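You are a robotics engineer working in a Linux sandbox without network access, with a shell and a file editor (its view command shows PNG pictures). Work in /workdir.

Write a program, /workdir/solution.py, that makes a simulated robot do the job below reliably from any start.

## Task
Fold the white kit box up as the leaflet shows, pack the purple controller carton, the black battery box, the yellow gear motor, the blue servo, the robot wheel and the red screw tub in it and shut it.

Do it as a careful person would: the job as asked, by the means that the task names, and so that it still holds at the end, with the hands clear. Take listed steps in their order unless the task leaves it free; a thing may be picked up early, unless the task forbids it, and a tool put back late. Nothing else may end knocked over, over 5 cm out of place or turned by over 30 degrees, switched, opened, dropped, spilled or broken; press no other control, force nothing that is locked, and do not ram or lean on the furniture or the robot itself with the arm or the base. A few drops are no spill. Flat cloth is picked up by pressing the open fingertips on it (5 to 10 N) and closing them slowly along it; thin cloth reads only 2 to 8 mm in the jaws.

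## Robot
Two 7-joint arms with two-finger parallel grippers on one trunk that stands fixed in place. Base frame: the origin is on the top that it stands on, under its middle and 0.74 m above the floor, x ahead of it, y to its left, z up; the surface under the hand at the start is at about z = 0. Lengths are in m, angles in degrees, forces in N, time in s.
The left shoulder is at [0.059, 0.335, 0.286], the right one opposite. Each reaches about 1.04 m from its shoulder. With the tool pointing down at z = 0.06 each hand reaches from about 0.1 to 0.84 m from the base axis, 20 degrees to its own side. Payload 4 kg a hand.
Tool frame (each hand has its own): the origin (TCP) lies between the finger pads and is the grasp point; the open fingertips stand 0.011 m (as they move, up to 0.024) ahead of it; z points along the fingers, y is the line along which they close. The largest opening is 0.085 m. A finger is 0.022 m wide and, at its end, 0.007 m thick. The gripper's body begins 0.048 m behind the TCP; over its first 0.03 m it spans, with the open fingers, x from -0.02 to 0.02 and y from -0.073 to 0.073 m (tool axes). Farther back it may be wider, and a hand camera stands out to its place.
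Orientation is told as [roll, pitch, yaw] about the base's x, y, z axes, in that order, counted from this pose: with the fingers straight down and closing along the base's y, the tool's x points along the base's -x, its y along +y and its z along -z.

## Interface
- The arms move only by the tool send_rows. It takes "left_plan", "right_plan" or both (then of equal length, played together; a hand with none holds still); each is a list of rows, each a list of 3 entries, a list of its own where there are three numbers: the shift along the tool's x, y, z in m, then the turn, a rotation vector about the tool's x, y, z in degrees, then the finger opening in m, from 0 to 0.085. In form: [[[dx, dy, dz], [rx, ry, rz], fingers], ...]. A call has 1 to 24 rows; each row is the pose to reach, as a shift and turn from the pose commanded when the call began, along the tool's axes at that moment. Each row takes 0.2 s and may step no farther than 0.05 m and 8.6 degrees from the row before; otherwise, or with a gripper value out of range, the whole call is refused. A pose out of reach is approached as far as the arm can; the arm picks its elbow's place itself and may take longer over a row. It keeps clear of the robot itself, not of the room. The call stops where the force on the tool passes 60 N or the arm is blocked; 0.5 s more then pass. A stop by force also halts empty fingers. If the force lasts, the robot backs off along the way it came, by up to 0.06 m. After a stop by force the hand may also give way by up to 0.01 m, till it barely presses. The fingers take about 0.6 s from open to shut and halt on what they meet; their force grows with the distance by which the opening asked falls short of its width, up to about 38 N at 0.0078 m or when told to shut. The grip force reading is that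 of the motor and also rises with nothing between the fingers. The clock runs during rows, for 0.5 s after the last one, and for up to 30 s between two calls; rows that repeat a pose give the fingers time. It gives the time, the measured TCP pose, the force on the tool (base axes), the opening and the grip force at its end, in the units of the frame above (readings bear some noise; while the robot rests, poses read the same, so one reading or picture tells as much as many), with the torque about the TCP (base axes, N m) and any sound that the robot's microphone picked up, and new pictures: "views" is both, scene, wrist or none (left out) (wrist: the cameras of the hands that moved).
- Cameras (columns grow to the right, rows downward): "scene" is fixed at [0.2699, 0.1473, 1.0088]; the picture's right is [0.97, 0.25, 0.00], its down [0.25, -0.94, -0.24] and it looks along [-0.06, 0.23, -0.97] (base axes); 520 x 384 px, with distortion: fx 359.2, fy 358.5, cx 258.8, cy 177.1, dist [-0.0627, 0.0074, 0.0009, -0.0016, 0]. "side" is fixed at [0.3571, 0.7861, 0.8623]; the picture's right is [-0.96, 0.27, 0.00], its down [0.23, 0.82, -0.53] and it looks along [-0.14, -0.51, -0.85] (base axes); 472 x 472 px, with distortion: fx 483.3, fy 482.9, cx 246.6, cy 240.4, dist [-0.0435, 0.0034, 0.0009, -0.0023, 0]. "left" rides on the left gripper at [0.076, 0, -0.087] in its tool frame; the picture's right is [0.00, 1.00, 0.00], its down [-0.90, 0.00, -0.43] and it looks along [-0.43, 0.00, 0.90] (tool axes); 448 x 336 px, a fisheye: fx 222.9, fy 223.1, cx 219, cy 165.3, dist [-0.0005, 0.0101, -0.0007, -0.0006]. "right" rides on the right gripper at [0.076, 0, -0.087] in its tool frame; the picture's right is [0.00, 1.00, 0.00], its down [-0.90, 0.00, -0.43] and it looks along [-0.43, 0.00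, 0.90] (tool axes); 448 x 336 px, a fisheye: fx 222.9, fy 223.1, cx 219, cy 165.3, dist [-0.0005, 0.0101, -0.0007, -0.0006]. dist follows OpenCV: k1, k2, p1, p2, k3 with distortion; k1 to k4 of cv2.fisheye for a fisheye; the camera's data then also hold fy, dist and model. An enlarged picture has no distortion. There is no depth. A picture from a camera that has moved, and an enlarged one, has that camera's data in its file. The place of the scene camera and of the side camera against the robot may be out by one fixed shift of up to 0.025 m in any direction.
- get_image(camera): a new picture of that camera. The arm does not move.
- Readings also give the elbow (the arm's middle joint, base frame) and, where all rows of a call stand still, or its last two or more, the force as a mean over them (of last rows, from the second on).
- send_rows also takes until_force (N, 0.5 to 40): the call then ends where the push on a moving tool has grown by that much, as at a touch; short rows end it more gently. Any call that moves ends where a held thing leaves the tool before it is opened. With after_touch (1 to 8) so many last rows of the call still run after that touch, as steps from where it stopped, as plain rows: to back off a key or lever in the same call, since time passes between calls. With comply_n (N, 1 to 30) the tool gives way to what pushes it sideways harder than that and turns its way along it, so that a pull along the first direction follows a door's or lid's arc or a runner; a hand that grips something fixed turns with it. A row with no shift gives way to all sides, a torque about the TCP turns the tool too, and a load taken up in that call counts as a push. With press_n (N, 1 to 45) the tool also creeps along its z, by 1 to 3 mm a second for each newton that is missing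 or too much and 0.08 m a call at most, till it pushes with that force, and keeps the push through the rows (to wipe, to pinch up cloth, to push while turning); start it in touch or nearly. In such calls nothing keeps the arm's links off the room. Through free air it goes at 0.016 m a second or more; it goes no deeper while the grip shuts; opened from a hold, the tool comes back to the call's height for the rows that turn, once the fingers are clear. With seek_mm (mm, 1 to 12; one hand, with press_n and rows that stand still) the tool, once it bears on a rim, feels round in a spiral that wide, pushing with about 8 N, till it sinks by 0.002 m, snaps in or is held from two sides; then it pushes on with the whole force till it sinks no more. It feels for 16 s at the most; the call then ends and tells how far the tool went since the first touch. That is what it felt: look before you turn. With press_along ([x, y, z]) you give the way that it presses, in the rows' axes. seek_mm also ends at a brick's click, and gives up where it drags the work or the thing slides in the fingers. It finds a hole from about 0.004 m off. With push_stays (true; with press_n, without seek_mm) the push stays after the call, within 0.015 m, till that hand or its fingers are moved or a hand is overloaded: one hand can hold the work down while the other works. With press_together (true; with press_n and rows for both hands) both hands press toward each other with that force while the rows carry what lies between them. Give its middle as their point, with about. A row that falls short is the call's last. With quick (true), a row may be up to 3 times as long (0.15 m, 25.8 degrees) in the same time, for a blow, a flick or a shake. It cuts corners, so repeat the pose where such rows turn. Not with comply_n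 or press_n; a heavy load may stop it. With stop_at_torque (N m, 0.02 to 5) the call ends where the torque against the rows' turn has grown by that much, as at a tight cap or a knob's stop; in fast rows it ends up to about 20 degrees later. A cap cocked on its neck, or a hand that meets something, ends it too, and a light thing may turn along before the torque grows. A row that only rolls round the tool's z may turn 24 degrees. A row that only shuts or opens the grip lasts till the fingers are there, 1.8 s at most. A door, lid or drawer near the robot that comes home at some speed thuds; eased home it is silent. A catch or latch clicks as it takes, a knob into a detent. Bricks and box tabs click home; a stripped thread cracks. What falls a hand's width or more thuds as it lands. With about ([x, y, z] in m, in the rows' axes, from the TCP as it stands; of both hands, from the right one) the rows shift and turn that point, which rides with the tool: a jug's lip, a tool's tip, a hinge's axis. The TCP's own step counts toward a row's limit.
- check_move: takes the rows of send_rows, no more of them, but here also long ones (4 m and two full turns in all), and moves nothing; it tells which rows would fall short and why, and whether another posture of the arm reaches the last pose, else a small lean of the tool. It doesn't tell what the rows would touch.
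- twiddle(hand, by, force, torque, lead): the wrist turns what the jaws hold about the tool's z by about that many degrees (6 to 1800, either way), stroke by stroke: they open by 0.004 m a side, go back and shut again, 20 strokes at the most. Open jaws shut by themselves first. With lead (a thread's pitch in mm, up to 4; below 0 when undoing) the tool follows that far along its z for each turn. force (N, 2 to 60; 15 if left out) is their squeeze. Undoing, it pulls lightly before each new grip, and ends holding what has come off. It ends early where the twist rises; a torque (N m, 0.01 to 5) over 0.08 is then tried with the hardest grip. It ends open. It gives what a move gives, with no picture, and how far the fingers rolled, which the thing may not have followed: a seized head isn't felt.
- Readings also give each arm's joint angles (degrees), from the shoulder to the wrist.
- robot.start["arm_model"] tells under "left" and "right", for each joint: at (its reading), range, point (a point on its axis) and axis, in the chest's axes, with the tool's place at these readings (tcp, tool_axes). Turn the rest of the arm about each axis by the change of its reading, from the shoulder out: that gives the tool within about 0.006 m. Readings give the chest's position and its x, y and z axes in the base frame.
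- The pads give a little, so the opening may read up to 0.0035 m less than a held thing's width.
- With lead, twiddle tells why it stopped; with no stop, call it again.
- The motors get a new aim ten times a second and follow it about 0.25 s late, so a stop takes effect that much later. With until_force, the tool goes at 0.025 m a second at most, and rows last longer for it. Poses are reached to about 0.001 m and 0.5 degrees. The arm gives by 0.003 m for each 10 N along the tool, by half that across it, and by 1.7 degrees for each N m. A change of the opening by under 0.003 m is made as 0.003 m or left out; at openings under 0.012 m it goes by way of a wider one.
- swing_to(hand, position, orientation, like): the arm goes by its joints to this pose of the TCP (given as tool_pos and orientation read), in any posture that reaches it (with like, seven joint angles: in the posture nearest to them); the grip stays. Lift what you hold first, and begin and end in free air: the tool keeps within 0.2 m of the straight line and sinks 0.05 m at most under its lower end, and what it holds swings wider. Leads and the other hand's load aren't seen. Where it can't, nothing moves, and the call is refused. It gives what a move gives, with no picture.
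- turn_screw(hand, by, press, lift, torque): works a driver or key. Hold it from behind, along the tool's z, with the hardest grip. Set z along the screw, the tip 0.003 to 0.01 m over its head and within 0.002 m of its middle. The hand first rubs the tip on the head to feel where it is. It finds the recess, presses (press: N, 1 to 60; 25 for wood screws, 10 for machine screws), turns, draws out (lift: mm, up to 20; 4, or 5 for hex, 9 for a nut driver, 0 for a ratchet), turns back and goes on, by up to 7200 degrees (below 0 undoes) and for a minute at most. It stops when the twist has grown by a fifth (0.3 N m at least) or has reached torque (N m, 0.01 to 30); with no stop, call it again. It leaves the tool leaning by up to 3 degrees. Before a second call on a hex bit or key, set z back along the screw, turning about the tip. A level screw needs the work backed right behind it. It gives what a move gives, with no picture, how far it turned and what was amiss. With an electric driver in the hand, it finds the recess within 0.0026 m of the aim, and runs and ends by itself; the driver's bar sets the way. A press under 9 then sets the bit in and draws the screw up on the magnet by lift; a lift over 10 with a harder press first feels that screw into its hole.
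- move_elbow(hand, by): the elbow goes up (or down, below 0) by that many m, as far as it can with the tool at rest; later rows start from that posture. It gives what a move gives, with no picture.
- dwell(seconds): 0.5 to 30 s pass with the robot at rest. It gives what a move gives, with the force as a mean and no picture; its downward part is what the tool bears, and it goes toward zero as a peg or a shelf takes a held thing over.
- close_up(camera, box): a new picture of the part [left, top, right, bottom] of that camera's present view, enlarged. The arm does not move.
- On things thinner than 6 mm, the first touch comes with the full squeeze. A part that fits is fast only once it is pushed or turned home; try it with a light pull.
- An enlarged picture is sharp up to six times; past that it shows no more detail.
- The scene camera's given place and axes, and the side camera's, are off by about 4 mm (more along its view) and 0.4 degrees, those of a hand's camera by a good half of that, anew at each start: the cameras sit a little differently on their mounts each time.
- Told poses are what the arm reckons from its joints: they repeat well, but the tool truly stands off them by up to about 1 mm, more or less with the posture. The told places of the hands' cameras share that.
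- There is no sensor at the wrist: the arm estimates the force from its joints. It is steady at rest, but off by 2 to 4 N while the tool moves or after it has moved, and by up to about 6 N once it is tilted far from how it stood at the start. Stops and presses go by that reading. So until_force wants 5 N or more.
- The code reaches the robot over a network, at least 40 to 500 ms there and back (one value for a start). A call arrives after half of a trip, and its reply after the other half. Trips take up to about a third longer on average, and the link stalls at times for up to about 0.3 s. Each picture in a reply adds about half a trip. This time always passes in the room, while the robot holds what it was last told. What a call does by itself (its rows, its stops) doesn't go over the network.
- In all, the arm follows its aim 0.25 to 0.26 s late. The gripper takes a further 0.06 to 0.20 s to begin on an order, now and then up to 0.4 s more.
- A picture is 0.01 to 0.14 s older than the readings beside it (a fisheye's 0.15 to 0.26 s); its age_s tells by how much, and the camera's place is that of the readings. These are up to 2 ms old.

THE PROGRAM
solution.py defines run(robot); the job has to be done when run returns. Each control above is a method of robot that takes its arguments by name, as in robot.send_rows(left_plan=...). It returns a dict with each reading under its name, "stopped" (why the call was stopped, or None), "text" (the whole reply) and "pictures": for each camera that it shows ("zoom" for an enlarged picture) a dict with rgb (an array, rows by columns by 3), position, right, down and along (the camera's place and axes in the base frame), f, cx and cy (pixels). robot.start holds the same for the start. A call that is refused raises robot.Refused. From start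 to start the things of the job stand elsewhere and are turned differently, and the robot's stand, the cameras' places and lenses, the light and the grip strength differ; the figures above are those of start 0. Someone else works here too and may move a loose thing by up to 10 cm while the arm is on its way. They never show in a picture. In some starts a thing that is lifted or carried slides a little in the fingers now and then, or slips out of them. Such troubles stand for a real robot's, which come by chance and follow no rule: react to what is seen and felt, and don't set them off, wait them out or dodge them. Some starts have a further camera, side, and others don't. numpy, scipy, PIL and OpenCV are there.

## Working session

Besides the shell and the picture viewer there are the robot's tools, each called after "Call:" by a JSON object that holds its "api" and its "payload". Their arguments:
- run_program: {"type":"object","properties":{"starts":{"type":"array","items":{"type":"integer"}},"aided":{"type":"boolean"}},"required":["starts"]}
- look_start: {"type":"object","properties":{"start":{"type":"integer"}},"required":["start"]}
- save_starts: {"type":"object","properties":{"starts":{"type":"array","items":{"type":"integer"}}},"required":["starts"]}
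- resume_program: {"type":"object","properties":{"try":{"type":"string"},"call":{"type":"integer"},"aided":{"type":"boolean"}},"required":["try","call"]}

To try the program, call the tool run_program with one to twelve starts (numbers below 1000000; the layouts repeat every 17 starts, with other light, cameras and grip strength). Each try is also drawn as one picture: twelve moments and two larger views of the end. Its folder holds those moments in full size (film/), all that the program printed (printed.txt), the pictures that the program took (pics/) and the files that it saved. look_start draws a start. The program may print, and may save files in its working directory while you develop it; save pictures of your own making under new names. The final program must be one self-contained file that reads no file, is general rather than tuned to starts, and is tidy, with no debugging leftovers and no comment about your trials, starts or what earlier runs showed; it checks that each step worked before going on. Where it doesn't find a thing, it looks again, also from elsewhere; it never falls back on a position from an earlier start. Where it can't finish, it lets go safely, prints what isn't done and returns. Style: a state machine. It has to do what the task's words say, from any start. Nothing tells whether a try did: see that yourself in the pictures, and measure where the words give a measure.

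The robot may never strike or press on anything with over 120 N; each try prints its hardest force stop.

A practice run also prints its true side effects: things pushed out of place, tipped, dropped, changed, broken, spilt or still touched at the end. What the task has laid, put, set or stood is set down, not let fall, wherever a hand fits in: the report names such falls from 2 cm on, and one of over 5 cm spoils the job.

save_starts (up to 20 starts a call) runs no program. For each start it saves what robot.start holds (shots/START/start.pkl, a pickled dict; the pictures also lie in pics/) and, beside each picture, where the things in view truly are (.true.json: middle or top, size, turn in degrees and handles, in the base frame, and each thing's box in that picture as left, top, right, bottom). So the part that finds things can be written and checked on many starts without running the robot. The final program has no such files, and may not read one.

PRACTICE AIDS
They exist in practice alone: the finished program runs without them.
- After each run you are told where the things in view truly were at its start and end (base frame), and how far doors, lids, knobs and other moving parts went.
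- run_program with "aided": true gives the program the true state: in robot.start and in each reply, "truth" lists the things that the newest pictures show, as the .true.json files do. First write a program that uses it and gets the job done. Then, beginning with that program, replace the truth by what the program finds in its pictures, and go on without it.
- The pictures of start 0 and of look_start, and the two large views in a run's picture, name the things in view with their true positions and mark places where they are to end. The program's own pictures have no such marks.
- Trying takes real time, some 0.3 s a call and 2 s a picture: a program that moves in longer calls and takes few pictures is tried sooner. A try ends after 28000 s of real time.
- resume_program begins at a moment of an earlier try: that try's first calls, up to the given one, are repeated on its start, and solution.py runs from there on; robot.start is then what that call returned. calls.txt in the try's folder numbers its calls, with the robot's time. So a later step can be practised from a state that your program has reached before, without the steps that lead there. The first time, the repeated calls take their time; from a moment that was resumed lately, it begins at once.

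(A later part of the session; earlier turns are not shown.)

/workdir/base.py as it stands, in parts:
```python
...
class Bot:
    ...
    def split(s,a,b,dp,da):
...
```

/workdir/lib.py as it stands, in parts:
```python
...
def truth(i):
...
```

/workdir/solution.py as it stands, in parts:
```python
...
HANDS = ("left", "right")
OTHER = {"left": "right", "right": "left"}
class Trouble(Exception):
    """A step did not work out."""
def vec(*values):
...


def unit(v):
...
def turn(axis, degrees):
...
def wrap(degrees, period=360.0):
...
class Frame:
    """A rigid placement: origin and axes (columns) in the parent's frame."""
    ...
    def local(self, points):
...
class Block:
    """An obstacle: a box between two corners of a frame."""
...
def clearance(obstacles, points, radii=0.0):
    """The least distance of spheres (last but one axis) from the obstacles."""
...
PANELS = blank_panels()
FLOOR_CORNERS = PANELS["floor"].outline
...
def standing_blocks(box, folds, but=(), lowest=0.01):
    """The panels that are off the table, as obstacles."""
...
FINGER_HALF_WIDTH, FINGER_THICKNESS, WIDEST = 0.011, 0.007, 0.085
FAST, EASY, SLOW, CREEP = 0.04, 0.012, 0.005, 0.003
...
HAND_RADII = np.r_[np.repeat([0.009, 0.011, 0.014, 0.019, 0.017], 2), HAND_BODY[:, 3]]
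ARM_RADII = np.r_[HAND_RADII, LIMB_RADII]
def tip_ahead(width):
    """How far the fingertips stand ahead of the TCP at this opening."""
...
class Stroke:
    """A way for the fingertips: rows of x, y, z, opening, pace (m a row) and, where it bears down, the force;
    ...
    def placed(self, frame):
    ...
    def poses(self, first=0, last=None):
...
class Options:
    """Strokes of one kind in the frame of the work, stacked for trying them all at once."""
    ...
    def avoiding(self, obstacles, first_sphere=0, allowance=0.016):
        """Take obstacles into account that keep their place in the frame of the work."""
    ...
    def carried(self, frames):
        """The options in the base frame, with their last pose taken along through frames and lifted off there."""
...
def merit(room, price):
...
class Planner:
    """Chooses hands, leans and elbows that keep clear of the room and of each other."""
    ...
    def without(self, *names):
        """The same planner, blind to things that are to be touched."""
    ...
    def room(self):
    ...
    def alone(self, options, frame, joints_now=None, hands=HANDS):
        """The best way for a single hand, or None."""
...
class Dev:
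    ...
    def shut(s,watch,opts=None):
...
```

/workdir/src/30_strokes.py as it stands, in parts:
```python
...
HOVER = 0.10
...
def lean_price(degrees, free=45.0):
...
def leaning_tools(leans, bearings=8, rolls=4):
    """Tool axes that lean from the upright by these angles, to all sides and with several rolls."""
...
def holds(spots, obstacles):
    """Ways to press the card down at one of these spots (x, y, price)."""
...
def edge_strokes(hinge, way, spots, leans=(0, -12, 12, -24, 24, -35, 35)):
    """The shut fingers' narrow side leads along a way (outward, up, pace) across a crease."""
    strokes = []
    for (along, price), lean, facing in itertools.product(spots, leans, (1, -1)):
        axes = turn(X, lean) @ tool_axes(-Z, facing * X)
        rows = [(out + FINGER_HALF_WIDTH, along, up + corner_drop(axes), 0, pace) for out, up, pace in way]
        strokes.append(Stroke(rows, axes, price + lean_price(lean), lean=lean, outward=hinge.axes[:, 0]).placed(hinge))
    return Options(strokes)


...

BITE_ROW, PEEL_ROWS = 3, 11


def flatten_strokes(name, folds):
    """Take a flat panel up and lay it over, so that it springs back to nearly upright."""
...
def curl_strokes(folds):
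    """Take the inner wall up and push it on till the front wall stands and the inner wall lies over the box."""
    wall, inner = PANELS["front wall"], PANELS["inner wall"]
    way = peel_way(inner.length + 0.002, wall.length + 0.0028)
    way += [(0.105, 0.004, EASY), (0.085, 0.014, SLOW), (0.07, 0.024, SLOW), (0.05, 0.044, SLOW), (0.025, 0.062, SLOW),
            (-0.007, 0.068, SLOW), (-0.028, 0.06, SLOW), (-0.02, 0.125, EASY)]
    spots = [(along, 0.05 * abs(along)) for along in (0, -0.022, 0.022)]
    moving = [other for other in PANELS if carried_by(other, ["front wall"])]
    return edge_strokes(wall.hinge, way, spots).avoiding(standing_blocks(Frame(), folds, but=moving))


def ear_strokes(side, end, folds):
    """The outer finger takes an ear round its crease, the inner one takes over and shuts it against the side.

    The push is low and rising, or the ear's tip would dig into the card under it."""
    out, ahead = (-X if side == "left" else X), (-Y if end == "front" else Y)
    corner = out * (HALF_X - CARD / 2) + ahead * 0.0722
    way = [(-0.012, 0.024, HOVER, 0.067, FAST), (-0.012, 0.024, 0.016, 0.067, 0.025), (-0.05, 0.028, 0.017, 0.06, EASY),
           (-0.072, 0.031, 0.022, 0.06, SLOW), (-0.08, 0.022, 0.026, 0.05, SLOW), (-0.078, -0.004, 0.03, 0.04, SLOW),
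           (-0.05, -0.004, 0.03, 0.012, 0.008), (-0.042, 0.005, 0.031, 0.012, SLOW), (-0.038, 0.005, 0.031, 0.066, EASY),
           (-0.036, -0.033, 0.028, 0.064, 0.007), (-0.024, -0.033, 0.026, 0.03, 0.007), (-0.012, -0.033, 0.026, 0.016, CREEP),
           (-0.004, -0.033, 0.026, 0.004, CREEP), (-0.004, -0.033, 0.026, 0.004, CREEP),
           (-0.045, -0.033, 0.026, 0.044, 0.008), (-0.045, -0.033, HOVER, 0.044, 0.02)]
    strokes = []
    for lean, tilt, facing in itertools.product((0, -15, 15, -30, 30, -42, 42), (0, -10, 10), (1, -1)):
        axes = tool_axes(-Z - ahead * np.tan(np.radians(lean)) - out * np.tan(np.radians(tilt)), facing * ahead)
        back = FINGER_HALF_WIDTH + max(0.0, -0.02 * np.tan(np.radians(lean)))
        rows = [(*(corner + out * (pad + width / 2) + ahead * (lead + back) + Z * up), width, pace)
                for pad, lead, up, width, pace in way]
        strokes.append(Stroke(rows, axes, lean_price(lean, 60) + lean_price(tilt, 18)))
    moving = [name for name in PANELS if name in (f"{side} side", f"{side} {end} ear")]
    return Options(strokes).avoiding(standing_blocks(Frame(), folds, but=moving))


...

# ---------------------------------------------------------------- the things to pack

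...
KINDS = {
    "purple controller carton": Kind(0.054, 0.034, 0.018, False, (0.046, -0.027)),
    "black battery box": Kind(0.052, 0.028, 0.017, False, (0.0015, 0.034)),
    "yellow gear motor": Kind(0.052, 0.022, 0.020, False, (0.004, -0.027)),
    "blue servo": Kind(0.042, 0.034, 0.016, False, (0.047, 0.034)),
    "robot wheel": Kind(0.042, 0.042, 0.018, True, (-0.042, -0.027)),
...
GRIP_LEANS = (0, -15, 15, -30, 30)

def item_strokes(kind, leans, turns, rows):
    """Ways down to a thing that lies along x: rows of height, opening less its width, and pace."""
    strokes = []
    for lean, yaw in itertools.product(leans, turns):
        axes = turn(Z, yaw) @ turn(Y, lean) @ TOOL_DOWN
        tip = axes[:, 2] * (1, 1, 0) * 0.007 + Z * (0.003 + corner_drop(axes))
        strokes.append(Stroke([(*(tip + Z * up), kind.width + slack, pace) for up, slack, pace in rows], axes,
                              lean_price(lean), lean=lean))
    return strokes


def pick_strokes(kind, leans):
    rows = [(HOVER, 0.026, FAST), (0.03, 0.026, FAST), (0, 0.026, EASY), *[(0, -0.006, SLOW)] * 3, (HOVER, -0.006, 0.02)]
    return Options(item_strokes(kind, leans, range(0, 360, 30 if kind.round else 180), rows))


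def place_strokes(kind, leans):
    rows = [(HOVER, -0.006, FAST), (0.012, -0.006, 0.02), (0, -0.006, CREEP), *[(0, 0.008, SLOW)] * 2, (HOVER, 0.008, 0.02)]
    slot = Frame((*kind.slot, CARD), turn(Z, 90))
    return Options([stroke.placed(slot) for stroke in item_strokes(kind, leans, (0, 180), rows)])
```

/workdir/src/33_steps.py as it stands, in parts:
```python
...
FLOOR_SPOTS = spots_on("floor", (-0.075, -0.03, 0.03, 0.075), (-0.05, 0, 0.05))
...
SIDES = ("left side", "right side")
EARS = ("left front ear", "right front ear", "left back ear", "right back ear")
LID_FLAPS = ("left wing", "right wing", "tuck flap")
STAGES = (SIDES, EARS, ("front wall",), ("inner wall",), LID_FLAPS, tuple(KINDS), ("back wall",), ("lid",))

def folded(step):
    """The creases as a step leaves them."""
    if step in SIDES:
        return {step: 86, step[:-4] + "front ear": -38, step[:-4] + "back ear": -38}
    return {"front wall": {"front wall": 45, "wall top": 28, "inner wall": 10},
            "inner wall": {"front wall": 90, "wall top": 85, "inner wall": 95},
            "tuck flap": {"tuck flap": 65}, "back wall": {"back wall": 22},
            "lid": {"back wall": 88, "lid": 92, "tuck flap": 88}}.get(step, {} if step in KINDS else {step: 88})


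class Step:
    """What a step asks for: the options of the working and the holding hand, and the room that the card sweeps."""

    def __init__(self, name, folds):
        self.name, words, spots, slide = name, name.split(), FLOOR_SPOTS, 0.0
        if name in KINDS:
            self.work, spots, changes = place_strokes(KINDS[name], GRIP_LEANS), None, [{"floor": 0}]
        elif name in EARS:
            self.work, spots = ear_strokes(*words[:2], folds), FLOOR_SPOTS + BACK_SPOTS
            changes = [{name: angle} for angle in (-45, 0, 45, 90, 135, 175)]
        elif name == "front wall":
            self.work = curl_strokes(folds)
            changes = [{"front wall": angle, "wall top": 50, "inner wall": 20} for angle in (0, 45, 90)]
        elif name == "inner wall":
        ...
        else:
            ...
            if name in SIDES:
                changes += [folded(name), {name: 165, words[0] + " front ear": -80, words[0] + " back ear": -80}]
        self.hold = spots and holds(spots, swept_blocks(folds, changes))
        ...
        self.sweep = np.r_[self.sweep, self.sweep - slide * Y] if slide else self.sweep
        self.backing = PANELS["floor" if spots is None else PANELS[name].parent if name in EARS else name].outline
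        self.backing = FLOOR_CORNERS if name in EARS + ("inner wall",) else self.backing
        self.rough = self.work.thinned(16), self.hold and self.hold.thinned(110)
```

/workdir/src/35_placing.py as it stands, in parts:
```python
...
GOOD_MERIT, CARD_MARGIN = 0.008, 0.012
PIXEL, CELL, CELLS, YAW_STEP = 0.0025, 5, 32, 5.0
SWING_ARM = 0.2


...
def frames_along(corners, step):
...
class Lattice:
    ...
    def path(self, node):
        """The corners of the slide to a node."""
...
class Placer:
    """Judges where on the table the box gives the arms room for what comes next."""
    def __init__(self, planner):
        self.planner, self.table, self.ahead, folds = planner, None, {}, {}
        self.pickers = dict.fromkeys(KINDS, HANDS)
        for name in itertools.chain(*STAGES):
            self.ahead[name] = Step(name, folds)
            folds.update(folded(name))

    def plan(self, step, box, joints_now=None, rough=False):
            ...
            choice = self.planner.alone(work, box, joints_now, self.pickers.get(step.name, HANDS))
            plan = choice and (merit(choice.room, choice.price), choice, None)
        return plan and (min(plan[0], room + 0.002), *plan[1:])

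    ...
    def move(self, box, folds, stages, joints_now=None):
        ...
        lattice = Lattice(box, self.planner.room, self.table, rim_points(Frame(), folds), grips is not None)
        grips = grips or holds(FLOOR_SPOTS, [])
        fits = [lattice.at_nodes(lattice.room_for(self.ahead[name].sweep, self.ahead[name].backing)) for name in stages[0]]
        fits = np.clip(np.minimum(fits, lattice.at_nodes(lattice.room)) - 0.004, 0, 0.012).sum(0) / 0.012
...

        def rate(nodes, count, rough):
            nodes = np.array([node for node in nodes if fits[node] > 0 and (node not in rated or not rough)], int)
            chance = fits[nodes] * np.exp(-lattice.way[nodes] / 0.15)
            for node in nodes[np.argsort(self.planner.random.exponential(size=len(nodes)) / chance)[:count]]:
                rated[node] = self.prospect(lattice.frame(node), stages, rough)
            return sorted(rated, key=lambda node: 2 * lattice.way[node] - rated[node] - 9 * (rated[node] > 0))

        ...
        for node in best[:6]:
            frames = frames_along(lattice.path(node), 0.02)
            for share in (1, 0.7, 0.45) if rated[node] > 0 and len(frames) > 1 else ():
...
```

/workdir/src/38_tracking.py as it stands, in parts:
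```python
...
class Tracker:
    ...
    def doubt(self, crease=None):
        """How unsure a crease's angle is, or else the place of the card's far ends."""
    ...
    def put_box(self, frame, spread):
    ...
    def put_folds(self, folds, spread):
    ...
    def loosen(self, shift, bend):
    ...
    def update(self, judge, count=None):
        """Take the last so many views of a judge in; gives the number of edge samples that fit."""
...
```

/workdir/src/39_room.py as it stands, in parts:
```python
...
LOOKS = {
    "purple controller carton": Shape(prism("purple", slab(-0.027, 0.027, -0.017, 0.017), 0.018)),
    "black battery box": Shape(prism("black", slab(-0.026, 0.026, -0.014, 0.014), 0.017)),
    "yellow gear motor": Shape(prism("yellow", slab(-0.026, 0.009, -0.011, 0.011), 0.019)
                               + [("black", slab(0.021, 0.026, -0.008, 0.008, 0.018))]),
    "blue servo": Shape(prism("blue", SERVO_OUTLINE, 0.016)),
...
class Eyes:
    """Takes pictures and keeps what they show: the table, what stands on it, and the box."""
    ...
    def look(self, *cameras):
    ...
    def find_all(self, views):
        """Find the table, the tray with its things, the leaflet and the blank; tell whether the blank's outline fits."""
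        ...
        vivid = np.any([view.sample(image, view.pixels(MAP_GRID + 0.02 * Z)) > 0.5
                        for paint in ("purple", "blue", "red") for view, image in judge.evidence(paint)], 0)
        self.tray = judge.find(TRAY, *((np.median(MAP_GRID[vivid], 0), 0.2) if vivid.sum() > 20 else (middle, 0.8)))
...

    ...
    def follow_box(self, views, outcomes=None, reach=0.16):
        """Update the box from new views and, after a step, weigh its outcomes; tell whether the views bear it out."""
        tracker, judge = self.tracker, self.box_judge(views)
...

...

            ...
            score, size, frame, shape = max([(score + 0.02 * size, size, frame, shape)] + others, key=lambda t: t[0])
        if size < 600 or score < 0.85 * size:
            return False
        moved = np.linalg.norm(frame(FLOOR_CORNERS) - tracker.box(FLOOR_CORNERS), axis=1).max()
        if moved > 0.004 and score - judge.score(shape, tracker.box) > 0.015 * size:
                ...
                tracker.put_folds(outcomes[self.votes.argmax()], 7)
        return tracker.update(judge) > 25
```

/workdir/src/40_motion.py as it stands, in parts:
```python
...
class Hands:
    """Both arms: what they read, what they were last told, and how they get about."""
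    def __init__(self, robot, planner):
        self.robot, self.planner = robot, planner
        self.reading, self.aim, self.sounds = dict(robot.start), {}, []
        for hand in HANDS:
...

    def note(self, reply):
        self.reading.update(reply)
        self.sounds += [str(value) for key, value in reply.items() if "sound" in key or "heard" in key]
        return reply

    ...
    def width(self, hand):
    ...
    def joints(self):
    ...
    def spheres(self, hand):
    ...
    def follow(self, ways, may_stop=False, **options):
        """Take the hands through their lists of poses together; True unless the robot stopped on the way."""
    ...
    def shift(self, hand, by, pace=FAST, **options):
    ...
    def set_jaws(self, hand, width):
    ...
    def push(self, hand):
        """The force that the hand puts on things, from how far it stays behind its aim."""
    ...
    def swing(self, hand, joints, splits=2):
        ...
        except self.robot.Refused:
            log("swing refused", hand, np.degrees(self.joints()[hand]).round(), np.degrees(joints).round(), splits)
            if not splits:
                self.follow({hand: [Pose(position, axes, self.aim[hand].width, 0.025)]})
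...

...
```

```bash
cd /workdir && python3 - <<'E'
s=open('src/39_room.py').read()
s=s.replace('for paint in ("purple", "blue", "red")','for paint in ("purple", "red")')
s=s.replace('''        """Update the box from new views and, after a step, weigh its outcomes; tell whether the views bear it out."""''','''        """Update the box from new views and, after a step, weigh its outcomes: gives "seen", "unseen" or "lost"."""''')
s=s.replace('''        if size < 600 or score < 0.85 * size:
            return False
''','''        if size < 600 or score < 0.85 * size:
            return "unseen" if size < 600 else "lost"
''')
s=s.replace('return tracker.update(judge) > 25','return "seen" if tracker.update(judge) > 25 else "unseen"')
open('src/39_room.py','w').write(s)

s=open('src/30_strokes.py').read()
s=s.replace("strokes.append(Stroke(rows, axes, lean_price(lean, 60) + lean_price(tilt, 18)))","strokes.append(Stroke(rows, axes, lean_price(lean, 60) + lean_price(tilt, 18), squeeze=len(rows) - 3))")
s=s.replace(", lean=lean, outward=hinge.axes[:, 0]).placed(hinge))",").placed(hinge))")
s=s.replace("BITE_ROW, PEEL_ROWS = 3, 11\n\n\n","")
s=s.replace('''def item_strokes(''','''ITEM_BITE = 0.007


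def item_strokes(''').replace("*[(0, -0.006, SLOW)] * 3, (HOVER, -0.006, 0.02)]","*[(0, -ITEM_BITE, SLOW)] * 3, (HOVER, -ITEM_BITE, 0.02)]").replace("rows = [(HOVER, -0.006, FAST), (0.012, -0.006, 0.02), (0, -0.006, CREEP), *[(0, 0.008, SLOW)] * 2, (HOVER, 0.008, 0.02)]","rows = [(HOVER, -ITEM_BITE, FAST), (0.012, -ITEM_BITE, 0.02), (0, -ITEM_BITE, CREEP), *[(0, 0.008, SLOW)] * 2,\n            (HOVER, 0.008, 0.02)]")
s=s.replace('''# ---------------------------------------------------------------- the things to pack''','''CAMERA_ON_TOOL, CLEAREST_SIGHT = vec(0.076, 0, -0.087), turn(Y, 8)


def viewpoints(target, distance, width, earlier, blockers):
    """Poses from which the hand's camera sees a place, past spheres that might hide it and unlike earlier ones."""
    strokes = []
    for lean, sight in leaning_tools((0, 20, 40), 8, 6):
        axes, camera = sight @ CLEAREST_SIGHT, target - distance * sight[:, 2]
        line = np.linspace(camera, target, 8)
        gap = (np.linalg.norm(line[:, None] - blockers[:, :3], axis=-1) - blockers[:, 3]).min()
        price = 0.004 * lean / 40 + 0.15 * max(0.09 - gap, 0)
        price += sum(0.02 * np.exp(-np.sum((axes - other) ** 2) / 2.5) for other in earlier)
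        strokes.append(Stroke([(*(camera + axes @ (Z * tip_ahead(width) - CAMERA_ON_TOOL)), width, FAST)], axes, price))
    return Options(strokes)


# ---------------------------------------------------------------- the things to pack''')
open('src/30_strokes.py','w').write(s)

s=open('src/33_steps.py').read()
a=s.index("def folded(step):"); b=s.index("class Step:")
s=s[:a]+'''def outcomes(step):
    """The creases as a step may leave them; the last is how it should."""
    if step in SIDES:
        ears = [step[:-4] + end for end in ("front ear", "back ear")]
        return [{step: angle, **dict.fromkeys(ears, -38 * (angle > 50))} for angle in (0, 25, 45, 60, 73, 100, 86)]
    if step in ("front wall", "inner wall"):
        angles = {"front wall": ((0, 0, 0), (2, 12, 15), (15, 25, 10), (60, 35, 15), (45, 28, 10)),
                  "inner wall": ((45, 28, 10), (48, 45, 45), (65, 55, 60), (90, 85, 95))}[step]
        return [dict(zip(("front wall", "wall top", "inner wall"), three)) for three in angles]
    if step == "lid":
        angles = ((22, 0, 60), (42, 15, 60), (45, 42, 60), (68, 50, 60), (85, 68, 62), (88, 80, 75), (89, 91, 88))
        return [dict(zip(("back wall", "lid", "tuck flap"), three)) for three in angles]
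    angles = {"ear": (-40, -20, 0, 25, 50, 115, 88), "wing": (0, 25, 50, 70, 105, 90), "flap": (0, 25, 40, 85, 65),
              "wall": (0, 35, 48, 22)}.get(step.split()[-1])
    return [{step: angle} for angle in angles] if angles else [{}]


def made(step, folds):
    """Whether the creases show that a step has worked."""
    if step == "inner wall":
        return folds["front wall"] > 78 and folds["wall top"] + folds["inner wall"] > 150
    if step == "lid":
        return folds["back wall"] > 80 and folds["back wall"] + folds["lid"] > 174
    return folds[step] > {"front wall": 30, "back wall": 12, "tuck flap": 48}.get(step, 62 if step in EARS else 79)


'''+s[b:]
s=s.replace("changes += [folded(name), ","changes += [outcomes(name)[-1], ")
s=s.replace('''        self.backing = PANELS["floor" if spots is None else PANELS[name].parent if name in EARS else name].outline
        self.backing = FLOOR_CORNERS if name in EARS + ("inner wall",) else self.backing
''','''        self.backing = PANELS[name if name in SIDES + LID_FLAPS + ("front wall",) else "floor"].outline
''')
open('src/33_steps.py','w').write(s)

s=open('src/35_placing.py').read()
s=s.replace("folds.update(folded(name))","folds.update(outcomes(name)[-1])")
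s=s.replace("self.pickers = dict.fromkeys(KINDS, HANDS)","self.tray, self.pickers = None, dict.fromkeys(KINDS, HANDS)")
s=s.replace('''            plan = choice and (merit(choice.room, choice.price), choice, None)
''','''            carry = 0.08 * max(np.linalg.norm(box.origin - self.tray.origin) - LONG_CARRY, 0) * (step.name in KINDS)
            plan = choice and (merit(choice.room, choice.price + carry), choice, None)
''')
s=s.replace("SWING_ARM = 0.2\n","SWING_ARM, LONG_CARRY = 0.2, 0.45\nLONGEST_DRAG, DRAG_SLIP = 0.1, 1.5\n")
s=s.replace('''        grips = grips or holds(FLOOR_SPOTS, [])
''','''        dragged = grips is None
        grips, toil = (holds(FLOOR_SPOTS, []), 5 * lattice.way) if dragged else (grips, 2 * lattice.way)
''')
s=s.replace("chance = fits[nodes] * np.exp(-lattice.way[nodes] / 0.15)","chance = fits[nodes] * np.exp(-toil[nodes] / 0.3)")
s=s.replace("key=lambda node: 2 * lattice.way[node] - rated[node]","key=lambda node: toil[node] - rated[node]")
a=s.index("            frames = frames_along(lattice.path(node), 0.02)")
s=s[:a]+'''            corners = lattice.path(node)
            frames = frames_along(corners[:2], 0.01)[:round(LONGEST_DRAG / 0.01) + 1] if dragged else frames_along(corners, 0.02)
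            for share in (1, 0.7, 0.45) if rated[node] > 0 and len(frames) > 1 else ():
                part = frames[:max(2, round(share * len(frames)))]
                passed = part[:-1:2] + part[-1:]
                if dragged:
                    passed = [box, Frame(box.origin + DRAG_SLIP * (part[-1].origin - box.origin), box.axes)]
                choice = self.planner.alone(grips.carried(passed), Frame(), joints_now)
                if choice:
                    return part, choice
        return None


'''
open('src/35_placing.py','w').write(s)
s=open('src/40_motion.py').read()
s=s.replace('''            log("swing refused", hand, np.degrees(self.joints()[hand]).round(), np.degrees(joints).round(), splits)
''','')
s=s.replace("self.reading, self.aim, self.sounds = dict(robot.start), {}, []","self.reading, self.aim = dict(robot.start), {}").replace('''        self.sounds += [str(value) for key, value in reply.items() if "sound" in key or "heard" in key]
''','')
open('src/40_motion.py','w').write(s)
E
cat > src/50_job.py <<'E'
# ---------------------------------------------------------------- the state machine

MOST_TRIES, MOST_SLIDES, MOST_TROUBLES = 5, 7, 14
CLEAR_VOTE, FOLDED_EAR_WIDTH = 120, 0.0052


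def apart(a, b, points):
    return np.linalg.norm(a(points) - b(points), axis=-1).max()


def item_block(name, frame):
    kind = KINDS[name]
    half = vec(kind.length, kind.width, 0) * (0.44 if kind.round else 0.5)
    return Block(frame, -half, half + Z * (kind.height + 0.004))


class Job:
    """Each state is a method that does its part and returns the next state."""

    def __init__(self, robot):
        self.robot, self.planner = robot, Planner(robot.start)
        self.hands = Hands(robot, self.planner)
        self.eyes, self.placer = Eyes(robot, self.hands), Placer(self.planner)
        self.todo, self.tries = list(itertools.chain(*STAGES)), collections.Counter()
        self.step = self.plan = self.held = self.unchecked = None
        self.slides, self.troubles, self.sights = 0, 0, []

    def run(self):
        state = self.survey
        while state:
            try:
                state = state()
            except (Trouble, self.robot.Refused) as trouble:
                print(f"{self.step or 'looking round'}: {trouble}")
                self.troubles += 1
                state = self.recover if self.troubles < MOST_TROUBLES else self.give_up if state != self.give_up else None
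        print("Not done: " + ", ".join(self.todo) if self.todo else "The box is folded, packed and shut.")

    # ---- what the states share

    @property
    def box(self):
        return self.eyes.tracker.box

    @property
    def folds(self):
        return self.eyes.tracker.folds

    def stages(self):
        return [names for names in ([name for name in stage if name in self.todo] for stage in STAGES) if names]

    def bring(self, choices, frame):
        self.hands.bring(choices, frame, standing_blocks(self.box, self.folds))

    def touched(self, shift):
        self.eyes.tracker.loosen(shift, 2.0)
        self.sights = []

    def go_and_see(self, target, distance, hands=HANDS):
        """Take a hand's camera to a new view of a place; gives the pictures, those of the fixed cameras too."""
        choices = []
        for hand in hands:
            blockers = np.r_[POLE_SPHERES, BASE_SPHERES, np.c_[self.hands.spheres(OTHER[hand])[0], ARM_RADII]]
            earlier = [axes for other, axes in self.sights if other == hand or len(hands) > 1]
            options = viewpoints(target, distance, self.hands.aim[hand].width, earlier, blockers)
            options.avoiding(standing_blocks(self.box, self.folds), allowance=-0.02)
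            choices.append(self.planner.alone(options, Frame(), self.hands.joints(), (hand,)))
        choice = max(filter(None, choices), key=lambda c: merit(c.room, c.price), default=None)
        if not choice:
            return self.eyes.look(*hands, *self.eyes.fixed)
        self.sights.append((choice.hand, choice.stroke.axes[0]))
        self.bring([choice], Frame())
        return self.eyes.look(choice.hand, *self.eyes.fixed)

    def see_box(self, *hands):
        """Make sure of the box's place, from where the hands are or else from better places."""
        verdict = self.eyes.follow_box(self.eyes.look(*hands, *self.eyes.fixed[:1]))
        for attempt in range(4):
            if verdict != "lost" and self.eyes.tracker.doubt() < 0.0022:
                return attempt == 0
            verdict = self.eyes.follow_box(self.go_and_see(self.box.origin, 0.4), reach=0.16 + 0.2 * attempt)
        if verdict == "lost":
            raise Trouble("the box is not to be found")
        return False

    def still_there(self, planned, *hands):
        """A last look with the hands in place; true if the plan holds."""
        return self.see_box(*hands) and apart(planned, self.box, FLOOR_CORNERS) < 0.008

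    def learn_room(self, views):
        self.planner.things = self.eyes.obstacles(views)
        self.placer.table, self.placer.tray = self.eyes.table, self.eyes.tray

    # ---- the states

    def survey(self):
        """Find everything, and let each hand's camera see the blank from two sides, which shows how it is mounted."""
        eyes = self.eyes
        views = eyes.look(*eyes.fixed, *HANDS)
        found = eyes.find_all(views)
        self.learn_room(views)
        for hand in HANDS * 2:
            fresh = self.go_and_see(self.box(Y * 0.06), 0.42, (hand,))
            views += fresh
            found = found and eyes.follow_box(fresh) != "lost" or eyes.find_all(views[-6:])
        if not found:
            raise Trouble("the blank is not to be found")
        along = eyes.table.frame.axes[:, 0] * np.sign((self.box.origin - eyes.tray.origin) @ eyes.table.frame.axes[:, 0])
        views += self.go_and_see(eyes.table.frame.origin + along * (eyes.table.half[0] - 0.25), 0.5)
        self.learn_room(views)
        return self.choose

    def choose(self):
        """Take the roomiest step of those that are due, or make room."""
        if self.held:
            return self.stow
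        if not self.todo:
            return None
        due = self.stages()[0]
        self.step = due[0]
        if any(self.tries[name] >= MOST_TRIES for name in due) or self.slides > MOST_SLIDES:
            return self.give_up
        if any(name in KINDS and name not in self.eyes.items for name in due):
            return self.seek
        for name in set(due) & set(KINDS):
            self.placer.pickers[name] = [hand for hand in HANDS if self.pick_plan(name, hand, GRIP_LEANS)]
        plans = {name: self.placer.plan(Step(name, self.folds), self.box, self.hands.joints()) for name in due}
        plans = {name: plan for name, plan in plans.items() if plan and plan[0] > GOOD_MERIT - 0.003 * self.slides}
        if not plans:
            return self.slide
        self.step = max(plans, key=lambda name: plans[name][0])
        self.plan = plans[self.step]
        return self.fetch if self.step in KINDS else self.fold

    def slide(self):
        """Move the box over the table: by a standing wall, or while it is flat with a pressing fingertip."""
        self.slides += 1
        planned = self.box
        move = self.placer.move(planned, self.folds, self.stages(), self.hands.joints())
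        if not move:
            return self.choose
        frames, choice = move
        hand, stroke = choice.hand, choice.stroke
        self.bring([choice], planned)
        if not self.still_there(planned, hand):
            return self.choose
        way = stroke.placed(self.box).poses()
        self.touched(0.004)
        if "wall" in stroke.note:
            self.hands.follow({hand: way[1:] + way[-1:] * 2})
            for frame in (frames[1:][i:i + 12] for i in range(0, len(frames) - 1, 12)):
                self.hands.follow({hand: [stroke.placed(f).poses()[-1]._replace(pace=0.015) for f in frame]})
                self.eyes.tracker.put_box(frame[-1], 0.004)
            self.hands.follow({hand: stroke.placed(frames[-1]).poses()[-2::-1]})
        else:
            self.drag(hand, way, frames[-1].origin)
        self.see_box(hand)
        return self.choose

    def drag(self, hand, way, goal):
        """The fingertip slips on the card, so look how far the card has followed and go on."""
        pressing, left = way[-1], DRAG_SLIP * np.linalg.norm(goal - self.box.origin)
        self.hands.follow({hand: way[1:]})
        for _ in range(3):
            rest = goal - self.box.origin
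            length = min(np.linalg.norm(rest), left)
            if length < 0.004:
                break
            pressing, left = pressing._replace(position=pressing.position + unit(rest) * length), left - length
            self.hands.follow({hand: [pressing]})
            self.eyes.tracker.put_box(Frame(self.box.origin + unit(rest) * length / DRAG_SLIP, self.box.axes), 0.008)
            self.eyes.follow_box(self.eyes.look(hand, *self.eyes.fixed))
        self.hands.follow({hand: [pressing._replace(position=pressing.position + Z * HOVER, load=0.0, pace=0.02)]})

    def fold(self):
        """One hand presses the card down, where the step needs that, and the other makes the stroke."""
        planned, (_, worker, holder) = self.box, self.plan
        choices = [choice for choice in (worker, holder) if choice]
        self.bring(choices, planned)
        if not self.still_there(planned, *(choice.hand for choice in choices)):
            self.tries[self.step] += 0.5
            return self.choose
        self.tries[self.step] += 1
        if holder:
            press = holder.stroke.placed(self.box).poses()
            self.hands.follow({holder.hand: press[1:]})
            self.touched(0.0007)
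            self.eyes.follow_box(self.eyes.look(worker.hand), reach=0.02)
        way, squeeze = worker.stroke.placed(self.box).poses(), worker.stroke.note.get("squeeze")
        self.unchecked, self.pinched = self.step, None
        if squeeze:
            self.hands.follow({worker.hand: way[:squeeze + 1]})
            self.pinched, way = self.hands.width(worker.hand), way[squeeze + 1:]
        self.hands.follow({worker.hand: way})
        if holder:
            self.hands.follow({holder.hand: press[-2::-1]})
        return self.check

    def check(self):
        """See what the stroke has done to the creases."""
        name, eyes, possible = self.unchecked, self.eyes, outcomes(self.unchecked)
        good = np.array([made(name, {**self.folds, **outcome}) for outcome in possible])
        felt = name in EARS and (self.pinched or 0) > FOLDED_EAR_WIDTH
        self.touched(0.003 if self.plan[2] else 0.008)
        eyes.votes = np.where(np.arange(len(possible)) == len(possible) - 1, 1 + 2 * CLEAR_VOTE * felt, 0.0)
        eyes.tracker.put_folds(possible[-1], 7)
        for attempt in range(4):
            views = self.go_and_see(self.box(PANELS[name].crease * (0.5, 0.7, 0)), 0.36) if attempt else eyes.look(*HANDS, *eyes.fixed)
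            verdict = eyes.follow_box(views, possible)
            lead = abs(eyes.votes[good].max() - eyes.votes[~good].max())
            exact = name in EARS + ("inner wall",) or eyes.tracker.doubt(name) < 2.5
            if verdict != "lost" and lead > CLEAR_VOTE and exact and eyes.tracker.doubt() < 0.0022:
                break
        self.unchecked, self.slides = None, 0
        if made(name, self.folds):
            self.todo.remove(name)
        return self.choose

    def seek(self):
        """Look for the things that are still to be packed: on the tray, in the box, round them, all over the table."""
        eyes, middle = self.eyes, self.eyes.table.frame.origin
        for target, distance, reach in ((eyes.tray.origin, 0.3, 0.25), (self.box.origin, 0.3, 0.25), (eyes.tray.origin, 0.42, 0.45),
                                        (self.box.origin, 0.42, 0.45), (middle, 0.5, 0.85)):
            missing = [name for name in KINDS if name in self.todo and name not in eyes.items]
            if missing:
                views = self.go_and_see(target, distance)
                for name in missing:
                    eyes.find_item(name, views[:1], target, reach) or eyes.find_item(name, views[1:], target, reach)
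        self.tries.update(name for name in KINDS if name in self.todo and name not in eyes.items for _ in range(2))
        return self.choose

    def pick_plan(self, name, hand, leans):
        item = self.eyes.items[name]
        others = [item_block(other, frame) for other, frame in self.eyes.items.items() if other != name and other in self.todo]
        options = pick_strokes(KINDS[name], leans)
        options.spheres, options.frame = options.spheres, item
        obstacles = others + standing_blocks(self.box, self.folds)
        gap = clearance(obstacles, item(options.spheres), HAND_RADII).min(1)
        options.room = np.minimum(options.room, 2 * gap + 0.016)
        return self.planner.without("tray").alone(options, item, self.hands.joints(), (hand,))

    def place_plan(self, name, hand, lean, joints):
        return self.planner.alone(place_strokes(KINDS[name], (lean,)), self.box, {hand: joints}, (hand,))

    def fetch(self):
        """Take the next thing up."""
        name, eyes, pairs = self.step, self.eyes, []
        for hand, lean in itertools.product(self.placer.pickers[name], GRIP_LEANS):
            pick = self.pick_plan(name, hand, (lean,))
            place = pick and self.place_plan(name, hand, lean, pick.joints[-1])
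            if place:
                pairs.append((merit(min(pick.room, place.room), pick.price + place.price), pick))
        if not pairs:
            return self.slide
        pick, planned, kind = max(pairs, key=lambda pair: pair[0])[1], eyes.items.pop(name), KINDS[name]
        self.tries[name] += 0.5
        self.bring([pick], planned)
        if not eyes.find_item(name, eyes.look(pick.hand), planned.origin, 0.13):
            return self.choose
        swivel = 0.0 if kind.round else wrap(eyes.items[name].yaw - planned.yaw, 180)
        item = Frame(eyes.items[name].origin, planned.axes @ turn(Z, swivel))
        if apart(planned, item, np.r_[[X, -X]] * 0.05) > 0.02:
            return self.choose
        way = pick.stroke.placed(item).poses()
        del eyes.items[name]
        self.hands.follow({pick.hand: way[:-1]})
        if abs(self.hands.width(pick.hand) - kind.width) > 0.0038:
            self.hands.follow({pick.hand: way[2::-1]})
            return self.choose
        self.held = (pick.hand, pick.stroke.note["lean"], way)
        self.hands.follow({pick.hand: way[-1:]})
        return self.stow

    def holding(self):
        hand = self.held[0]
        if self.hands.width(hand) < self.hands.aim[hand].width + 0.0025:
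            self.held = None
        return bool(self.held)

    def stow(self):
        """Set the held thing down in its place in the box, and see that it stands there."""
        name, planned, (hand, lean, _) = self.step, self.box, self.held
        place = self.place_plan(name, hand, lean, self.hands.joints()[hand])
        if not self.holding():
            return self.choose
        if not place:
            self.put_back()
            return self.choose
        self.bring([place], planned)
        if not self.holding() or not self.still_there(planned, hand):
            return self.choose
        way = place.stroke.placed(self.box).poses()
        self.hands.follow({hand: way[:3]})
        self.held = None
        self.hands.follow({hand: way[3:]})
        self.touched(0.0007)
        if self.eyes.find_item(name, self.eyes.look(hand), self.box((*KINDS[name].slot, 0)), 0.1) and self.packed(name):
            self.todo.remove(name)
            self.slides = 0
        return self.choose if set(self.todo) & set(KINDS) else self.count

    def packed(self, name):
        """Whether a thing lies in the box, clear of where the wings and the tuck flap go."""
        corners = self.box.local(np.concatenate(LOOKS[name].placed(self.eyes.items[name])))
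        return bool((np.abs(corners[:, :2]) < (0.092, 0.069)).all() and corners[:, 1].min() > -0.063)

    def put_back(self):
        hand, _, way = self.held
        self.bring([self.retrace(hand, way)], Frame())

    def count(self):
        """See all six things in the box before it is shut."""
        missing = list(KINDS)
        for attempt in range(3):
            views = self.go_and_see(self.box.origin, 0.3)
            self.eyes.follow_box(views)
            for name in missing:
                self.eyes.items.pop(name, None)
                self.eyes.find_item(name, views[:1], self.box.origin, 0.12)
            missing = [name for name in missing if name not in self.eyes.items or not self.packed(name)]
            if not missing:
                break
        self.todo += missing
        return self.choose

    def recover(self):
        """Let go of the card, lift the hands clear and see how things stand."""
        for hand in sorted(HANDS, key=lambda hand: self.hands.push(hand)[2], reverse=True):
            self.lift(hand)
        if not self.planner.things:
            return self.survey
        if self.unchecked:
            return self.check
        self.touched(0.004)
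        self.see_box(*HANDS)
        return self.choose

    def lift(self, hand):
        hands, aim = self.hands, self.hands.aim[hand]
        if aim.position[2] < HOVER + 0.02:
            if not (self.held and self.held[0] == hand) and hands.width(hand) > aim.width + 0.001:
                hands.set_jaws(hand, min(hands.width(hand) + 0.016, WIDEST))
            hands.shift(hand, Z * (HOVER + 0.03 - aim.position[2]), EASY, may_stop=True)

    def give_up(self):
        for hand in HANDS:
            self.lift(hand)
        return None


def run(robot):
    Job(robot).run()
E
cat > dev.py <<'E'


# ======== dev only
import time as _time, traceback as _tb
def print(*a):
    open('log.txt','a').write(' '.join(str(x) for x in a)+'\n')
log=print
np.set_printoptions(precision=4,suppress=True,linewidth=200); cv2.setNumThreads(1)
ALIAS={'left lid wing':'left wing','right lid wing':'right wing','lid flap':'tuck flap'}
ab=lambda k:''.join(w[0] for w in k.split())+k[-1]*(k=='lid')
class Spy:
    def __init__(s,r): s.r=r; s.start=dict(r.start); s.Refused=r.Refused; s.T={}; s.fresh={}; s.n=0; s.np=0; s.take(r.start)
    def take(s,rep):
        got={ALIAS.get(t['name'].replace('white kit box ',''),t['name'].replace('white kit box ','')):t for t in rep.get('truth') or []}; s.T.update(got); s.fresh.update(got)
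    def __getattr__(s,k):
        f=getattr(s.r,k)
        def g(**kw):
            try: rep=f(**kw)
            except s.Refused as e: log('   refused',k,str(e)[:150]); raise
            s.n+=1
            if k=='get_image': s.np+=1; s.take(rep)
            else: s.fresh={}
            if rep.get('stopped'): log('   stopped',k,rep['stopped'][:200])
            for key in rep:
                if 'sound' in key or 'heard' in key: log('   sound',rep[key])
            return rep
        return g
def box_err(j):
    r=j.robot; t=r.fresh.get('white kit box'); tr=j.eyes.tracker; out='box %d,%d,%d d%.1f'%(*(tr.box.origin[:2]*1000),tr.box.yaw,tr.doubt()*1000)
    if t: out+=' err %.1f,%.1f,%.1f'%(*((tr.box.origin[:2]-t['centre'][:2])@tr.box.axes[:2,:2]*1000),wrap(tr.box.yaw-t['yaw']))+(' TILT %s'%t['tilt'] if t['tilt']>1 else '')
    return out
def fold_err(j,only=None):
    f=j.eyes.tracker.folds; T=j.robot.fresh
    return ' '.join('%s=%d/%s'%(ab(k),round(f[k]),round(T[k]['now']) if k in T else '?') for k in f if (only and k in only) or (k in T and abs(f[k]-T[k]['now'])>6))
def instrument(j):
    def wrap_state(n):
        f=getattr(j,n)
        def g(*a,**k):
            t0=_time.process_time(); step=j.step
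            if n not in('choose',): log('%s %s t=%d call=%d pic=%d'%(n.upper(),j.step,j.hands.reading['time'],j.robot.n,j.robot.np),
                '%s m%d z%s'%(j.plan[1].hand,j.plan[0]*1000,j.plan[1].stroke.axes[0][:,2].round(1)) if n=='fold' else '')
            r=f(*a,**k); dt=_time.process_time()-t0
            if n=='check': log('   ->','OK' if step not in j.todo else 'FAILED',fold_err(j,outcomes(step)[-1]),'pinch',j.pinched,'votes',(j.eyes.votes-j.eyes.votes.max()).round().astype(int))
            if dt>8: log('   cpu',n,round(dt))
            return r
        setattr(j,n,g)
    for n in 'survey choose slide fold check seek fetch stow count recover give_up'.split(): wrap_state(n)
    fb=j.eyes.follow_box
    def follow_box(views,*a,**k):
        r=fb(views,*a,**k); log('    ',''.join(v.camera[:2] for v in views),r,box_err(j),fold_err(j)); return r
    j.eyes.follow_box=follow_box
    fi=j.eyes.find_item
    def find_item(name,views,*a,**k):
        r=fi(name,views,*a,**k); t=j.robot.fresh.get(name); f=j.eyes.items.get(name)
        log('     item',name.split()[-1],views[0].camera,r,'err %.1f,%.1f,%d'%(*((f.origin[:2]-t['centre'][:2])*1000),wrap(f.yaw-t['yaw'],180)*(not KINDS[name].round)) if r and t else f.origin[:2] if r else t and t['centre'],'TILT %s'%t['tilt'] if t and t['tilt']>3 else ''); return r
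    j.eyes.find_item=find_item
    mv=j.placer.move
    def move(*a):
        r=mv(*a); log('     move',r and (r[1].hand,r[1].stroke.note,len(r[0]),r[0][-1].origin[:2].round(3),round(r[0][-1].yaw))); return r
    j.placer.move=move
def run(robot):
    try:
        j=Job(Spy(robot)); instrument(j); dev_hook(j); j.run()
        log('END t=%d'%j.hands.reading['time'],'mounts',{c:(j.eyes.tracker.state[18+6*k:24+6*k]*([1000]*3+[57.3]*3)).round(1).tolist() for k,c in enumerate(CAMERAS)})
    except Exception: log(_tb.format_exc())
def dev_hook(j): pass
E
cat > mk.sh <<'E'
#!/bin/bash
cd /workdir; cat src/[1-5]*.py dev.py "$@" > solution.py; python3 -c "import ast;ast.parse(open('solution.py').read())"
E
cat > e21.py <<'E'
def dev_hook(j):
    j.todo=list(SIDES)
E
./mk.sh e21.py; grep -h '"name"' -o shots/*/pics/*.true.json | head -0; python3 -c "
import lib
print(sorted({n for i in range(17) for n in lib.truth(i)}))"; cat L.sh
```

```text
['black battery box', 'blue servo', 'box leaflet', 'goods tray', 'purple controller carton', 'red screw tub', 'robot wheel', 'white kit box', 'white kit box back wall', 'white kit box front wall', 'white kit box inner wall', 'white kit box inside', 'white kit box left back ear', 'white kit box left front ear', 'white kit box left lid wing', 'white kit box left side', 'white kit box right back ear', 'white kit box right front ear', 'white kit box right lid wing', 'white kit box right side', 'white kit box wall top', 'yellow gear motor', 'yellow polishing cloth']
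#!/bin/bash
n=${1:-$(ls runs | tail -1 | cut -c1-3)}
for d in runs/${n}_*; do echo "# $d"; cat $d/log.txt 2>/dev/null | sed 's/ \[\]$//' | cut -c1-${W:-160}; done
```

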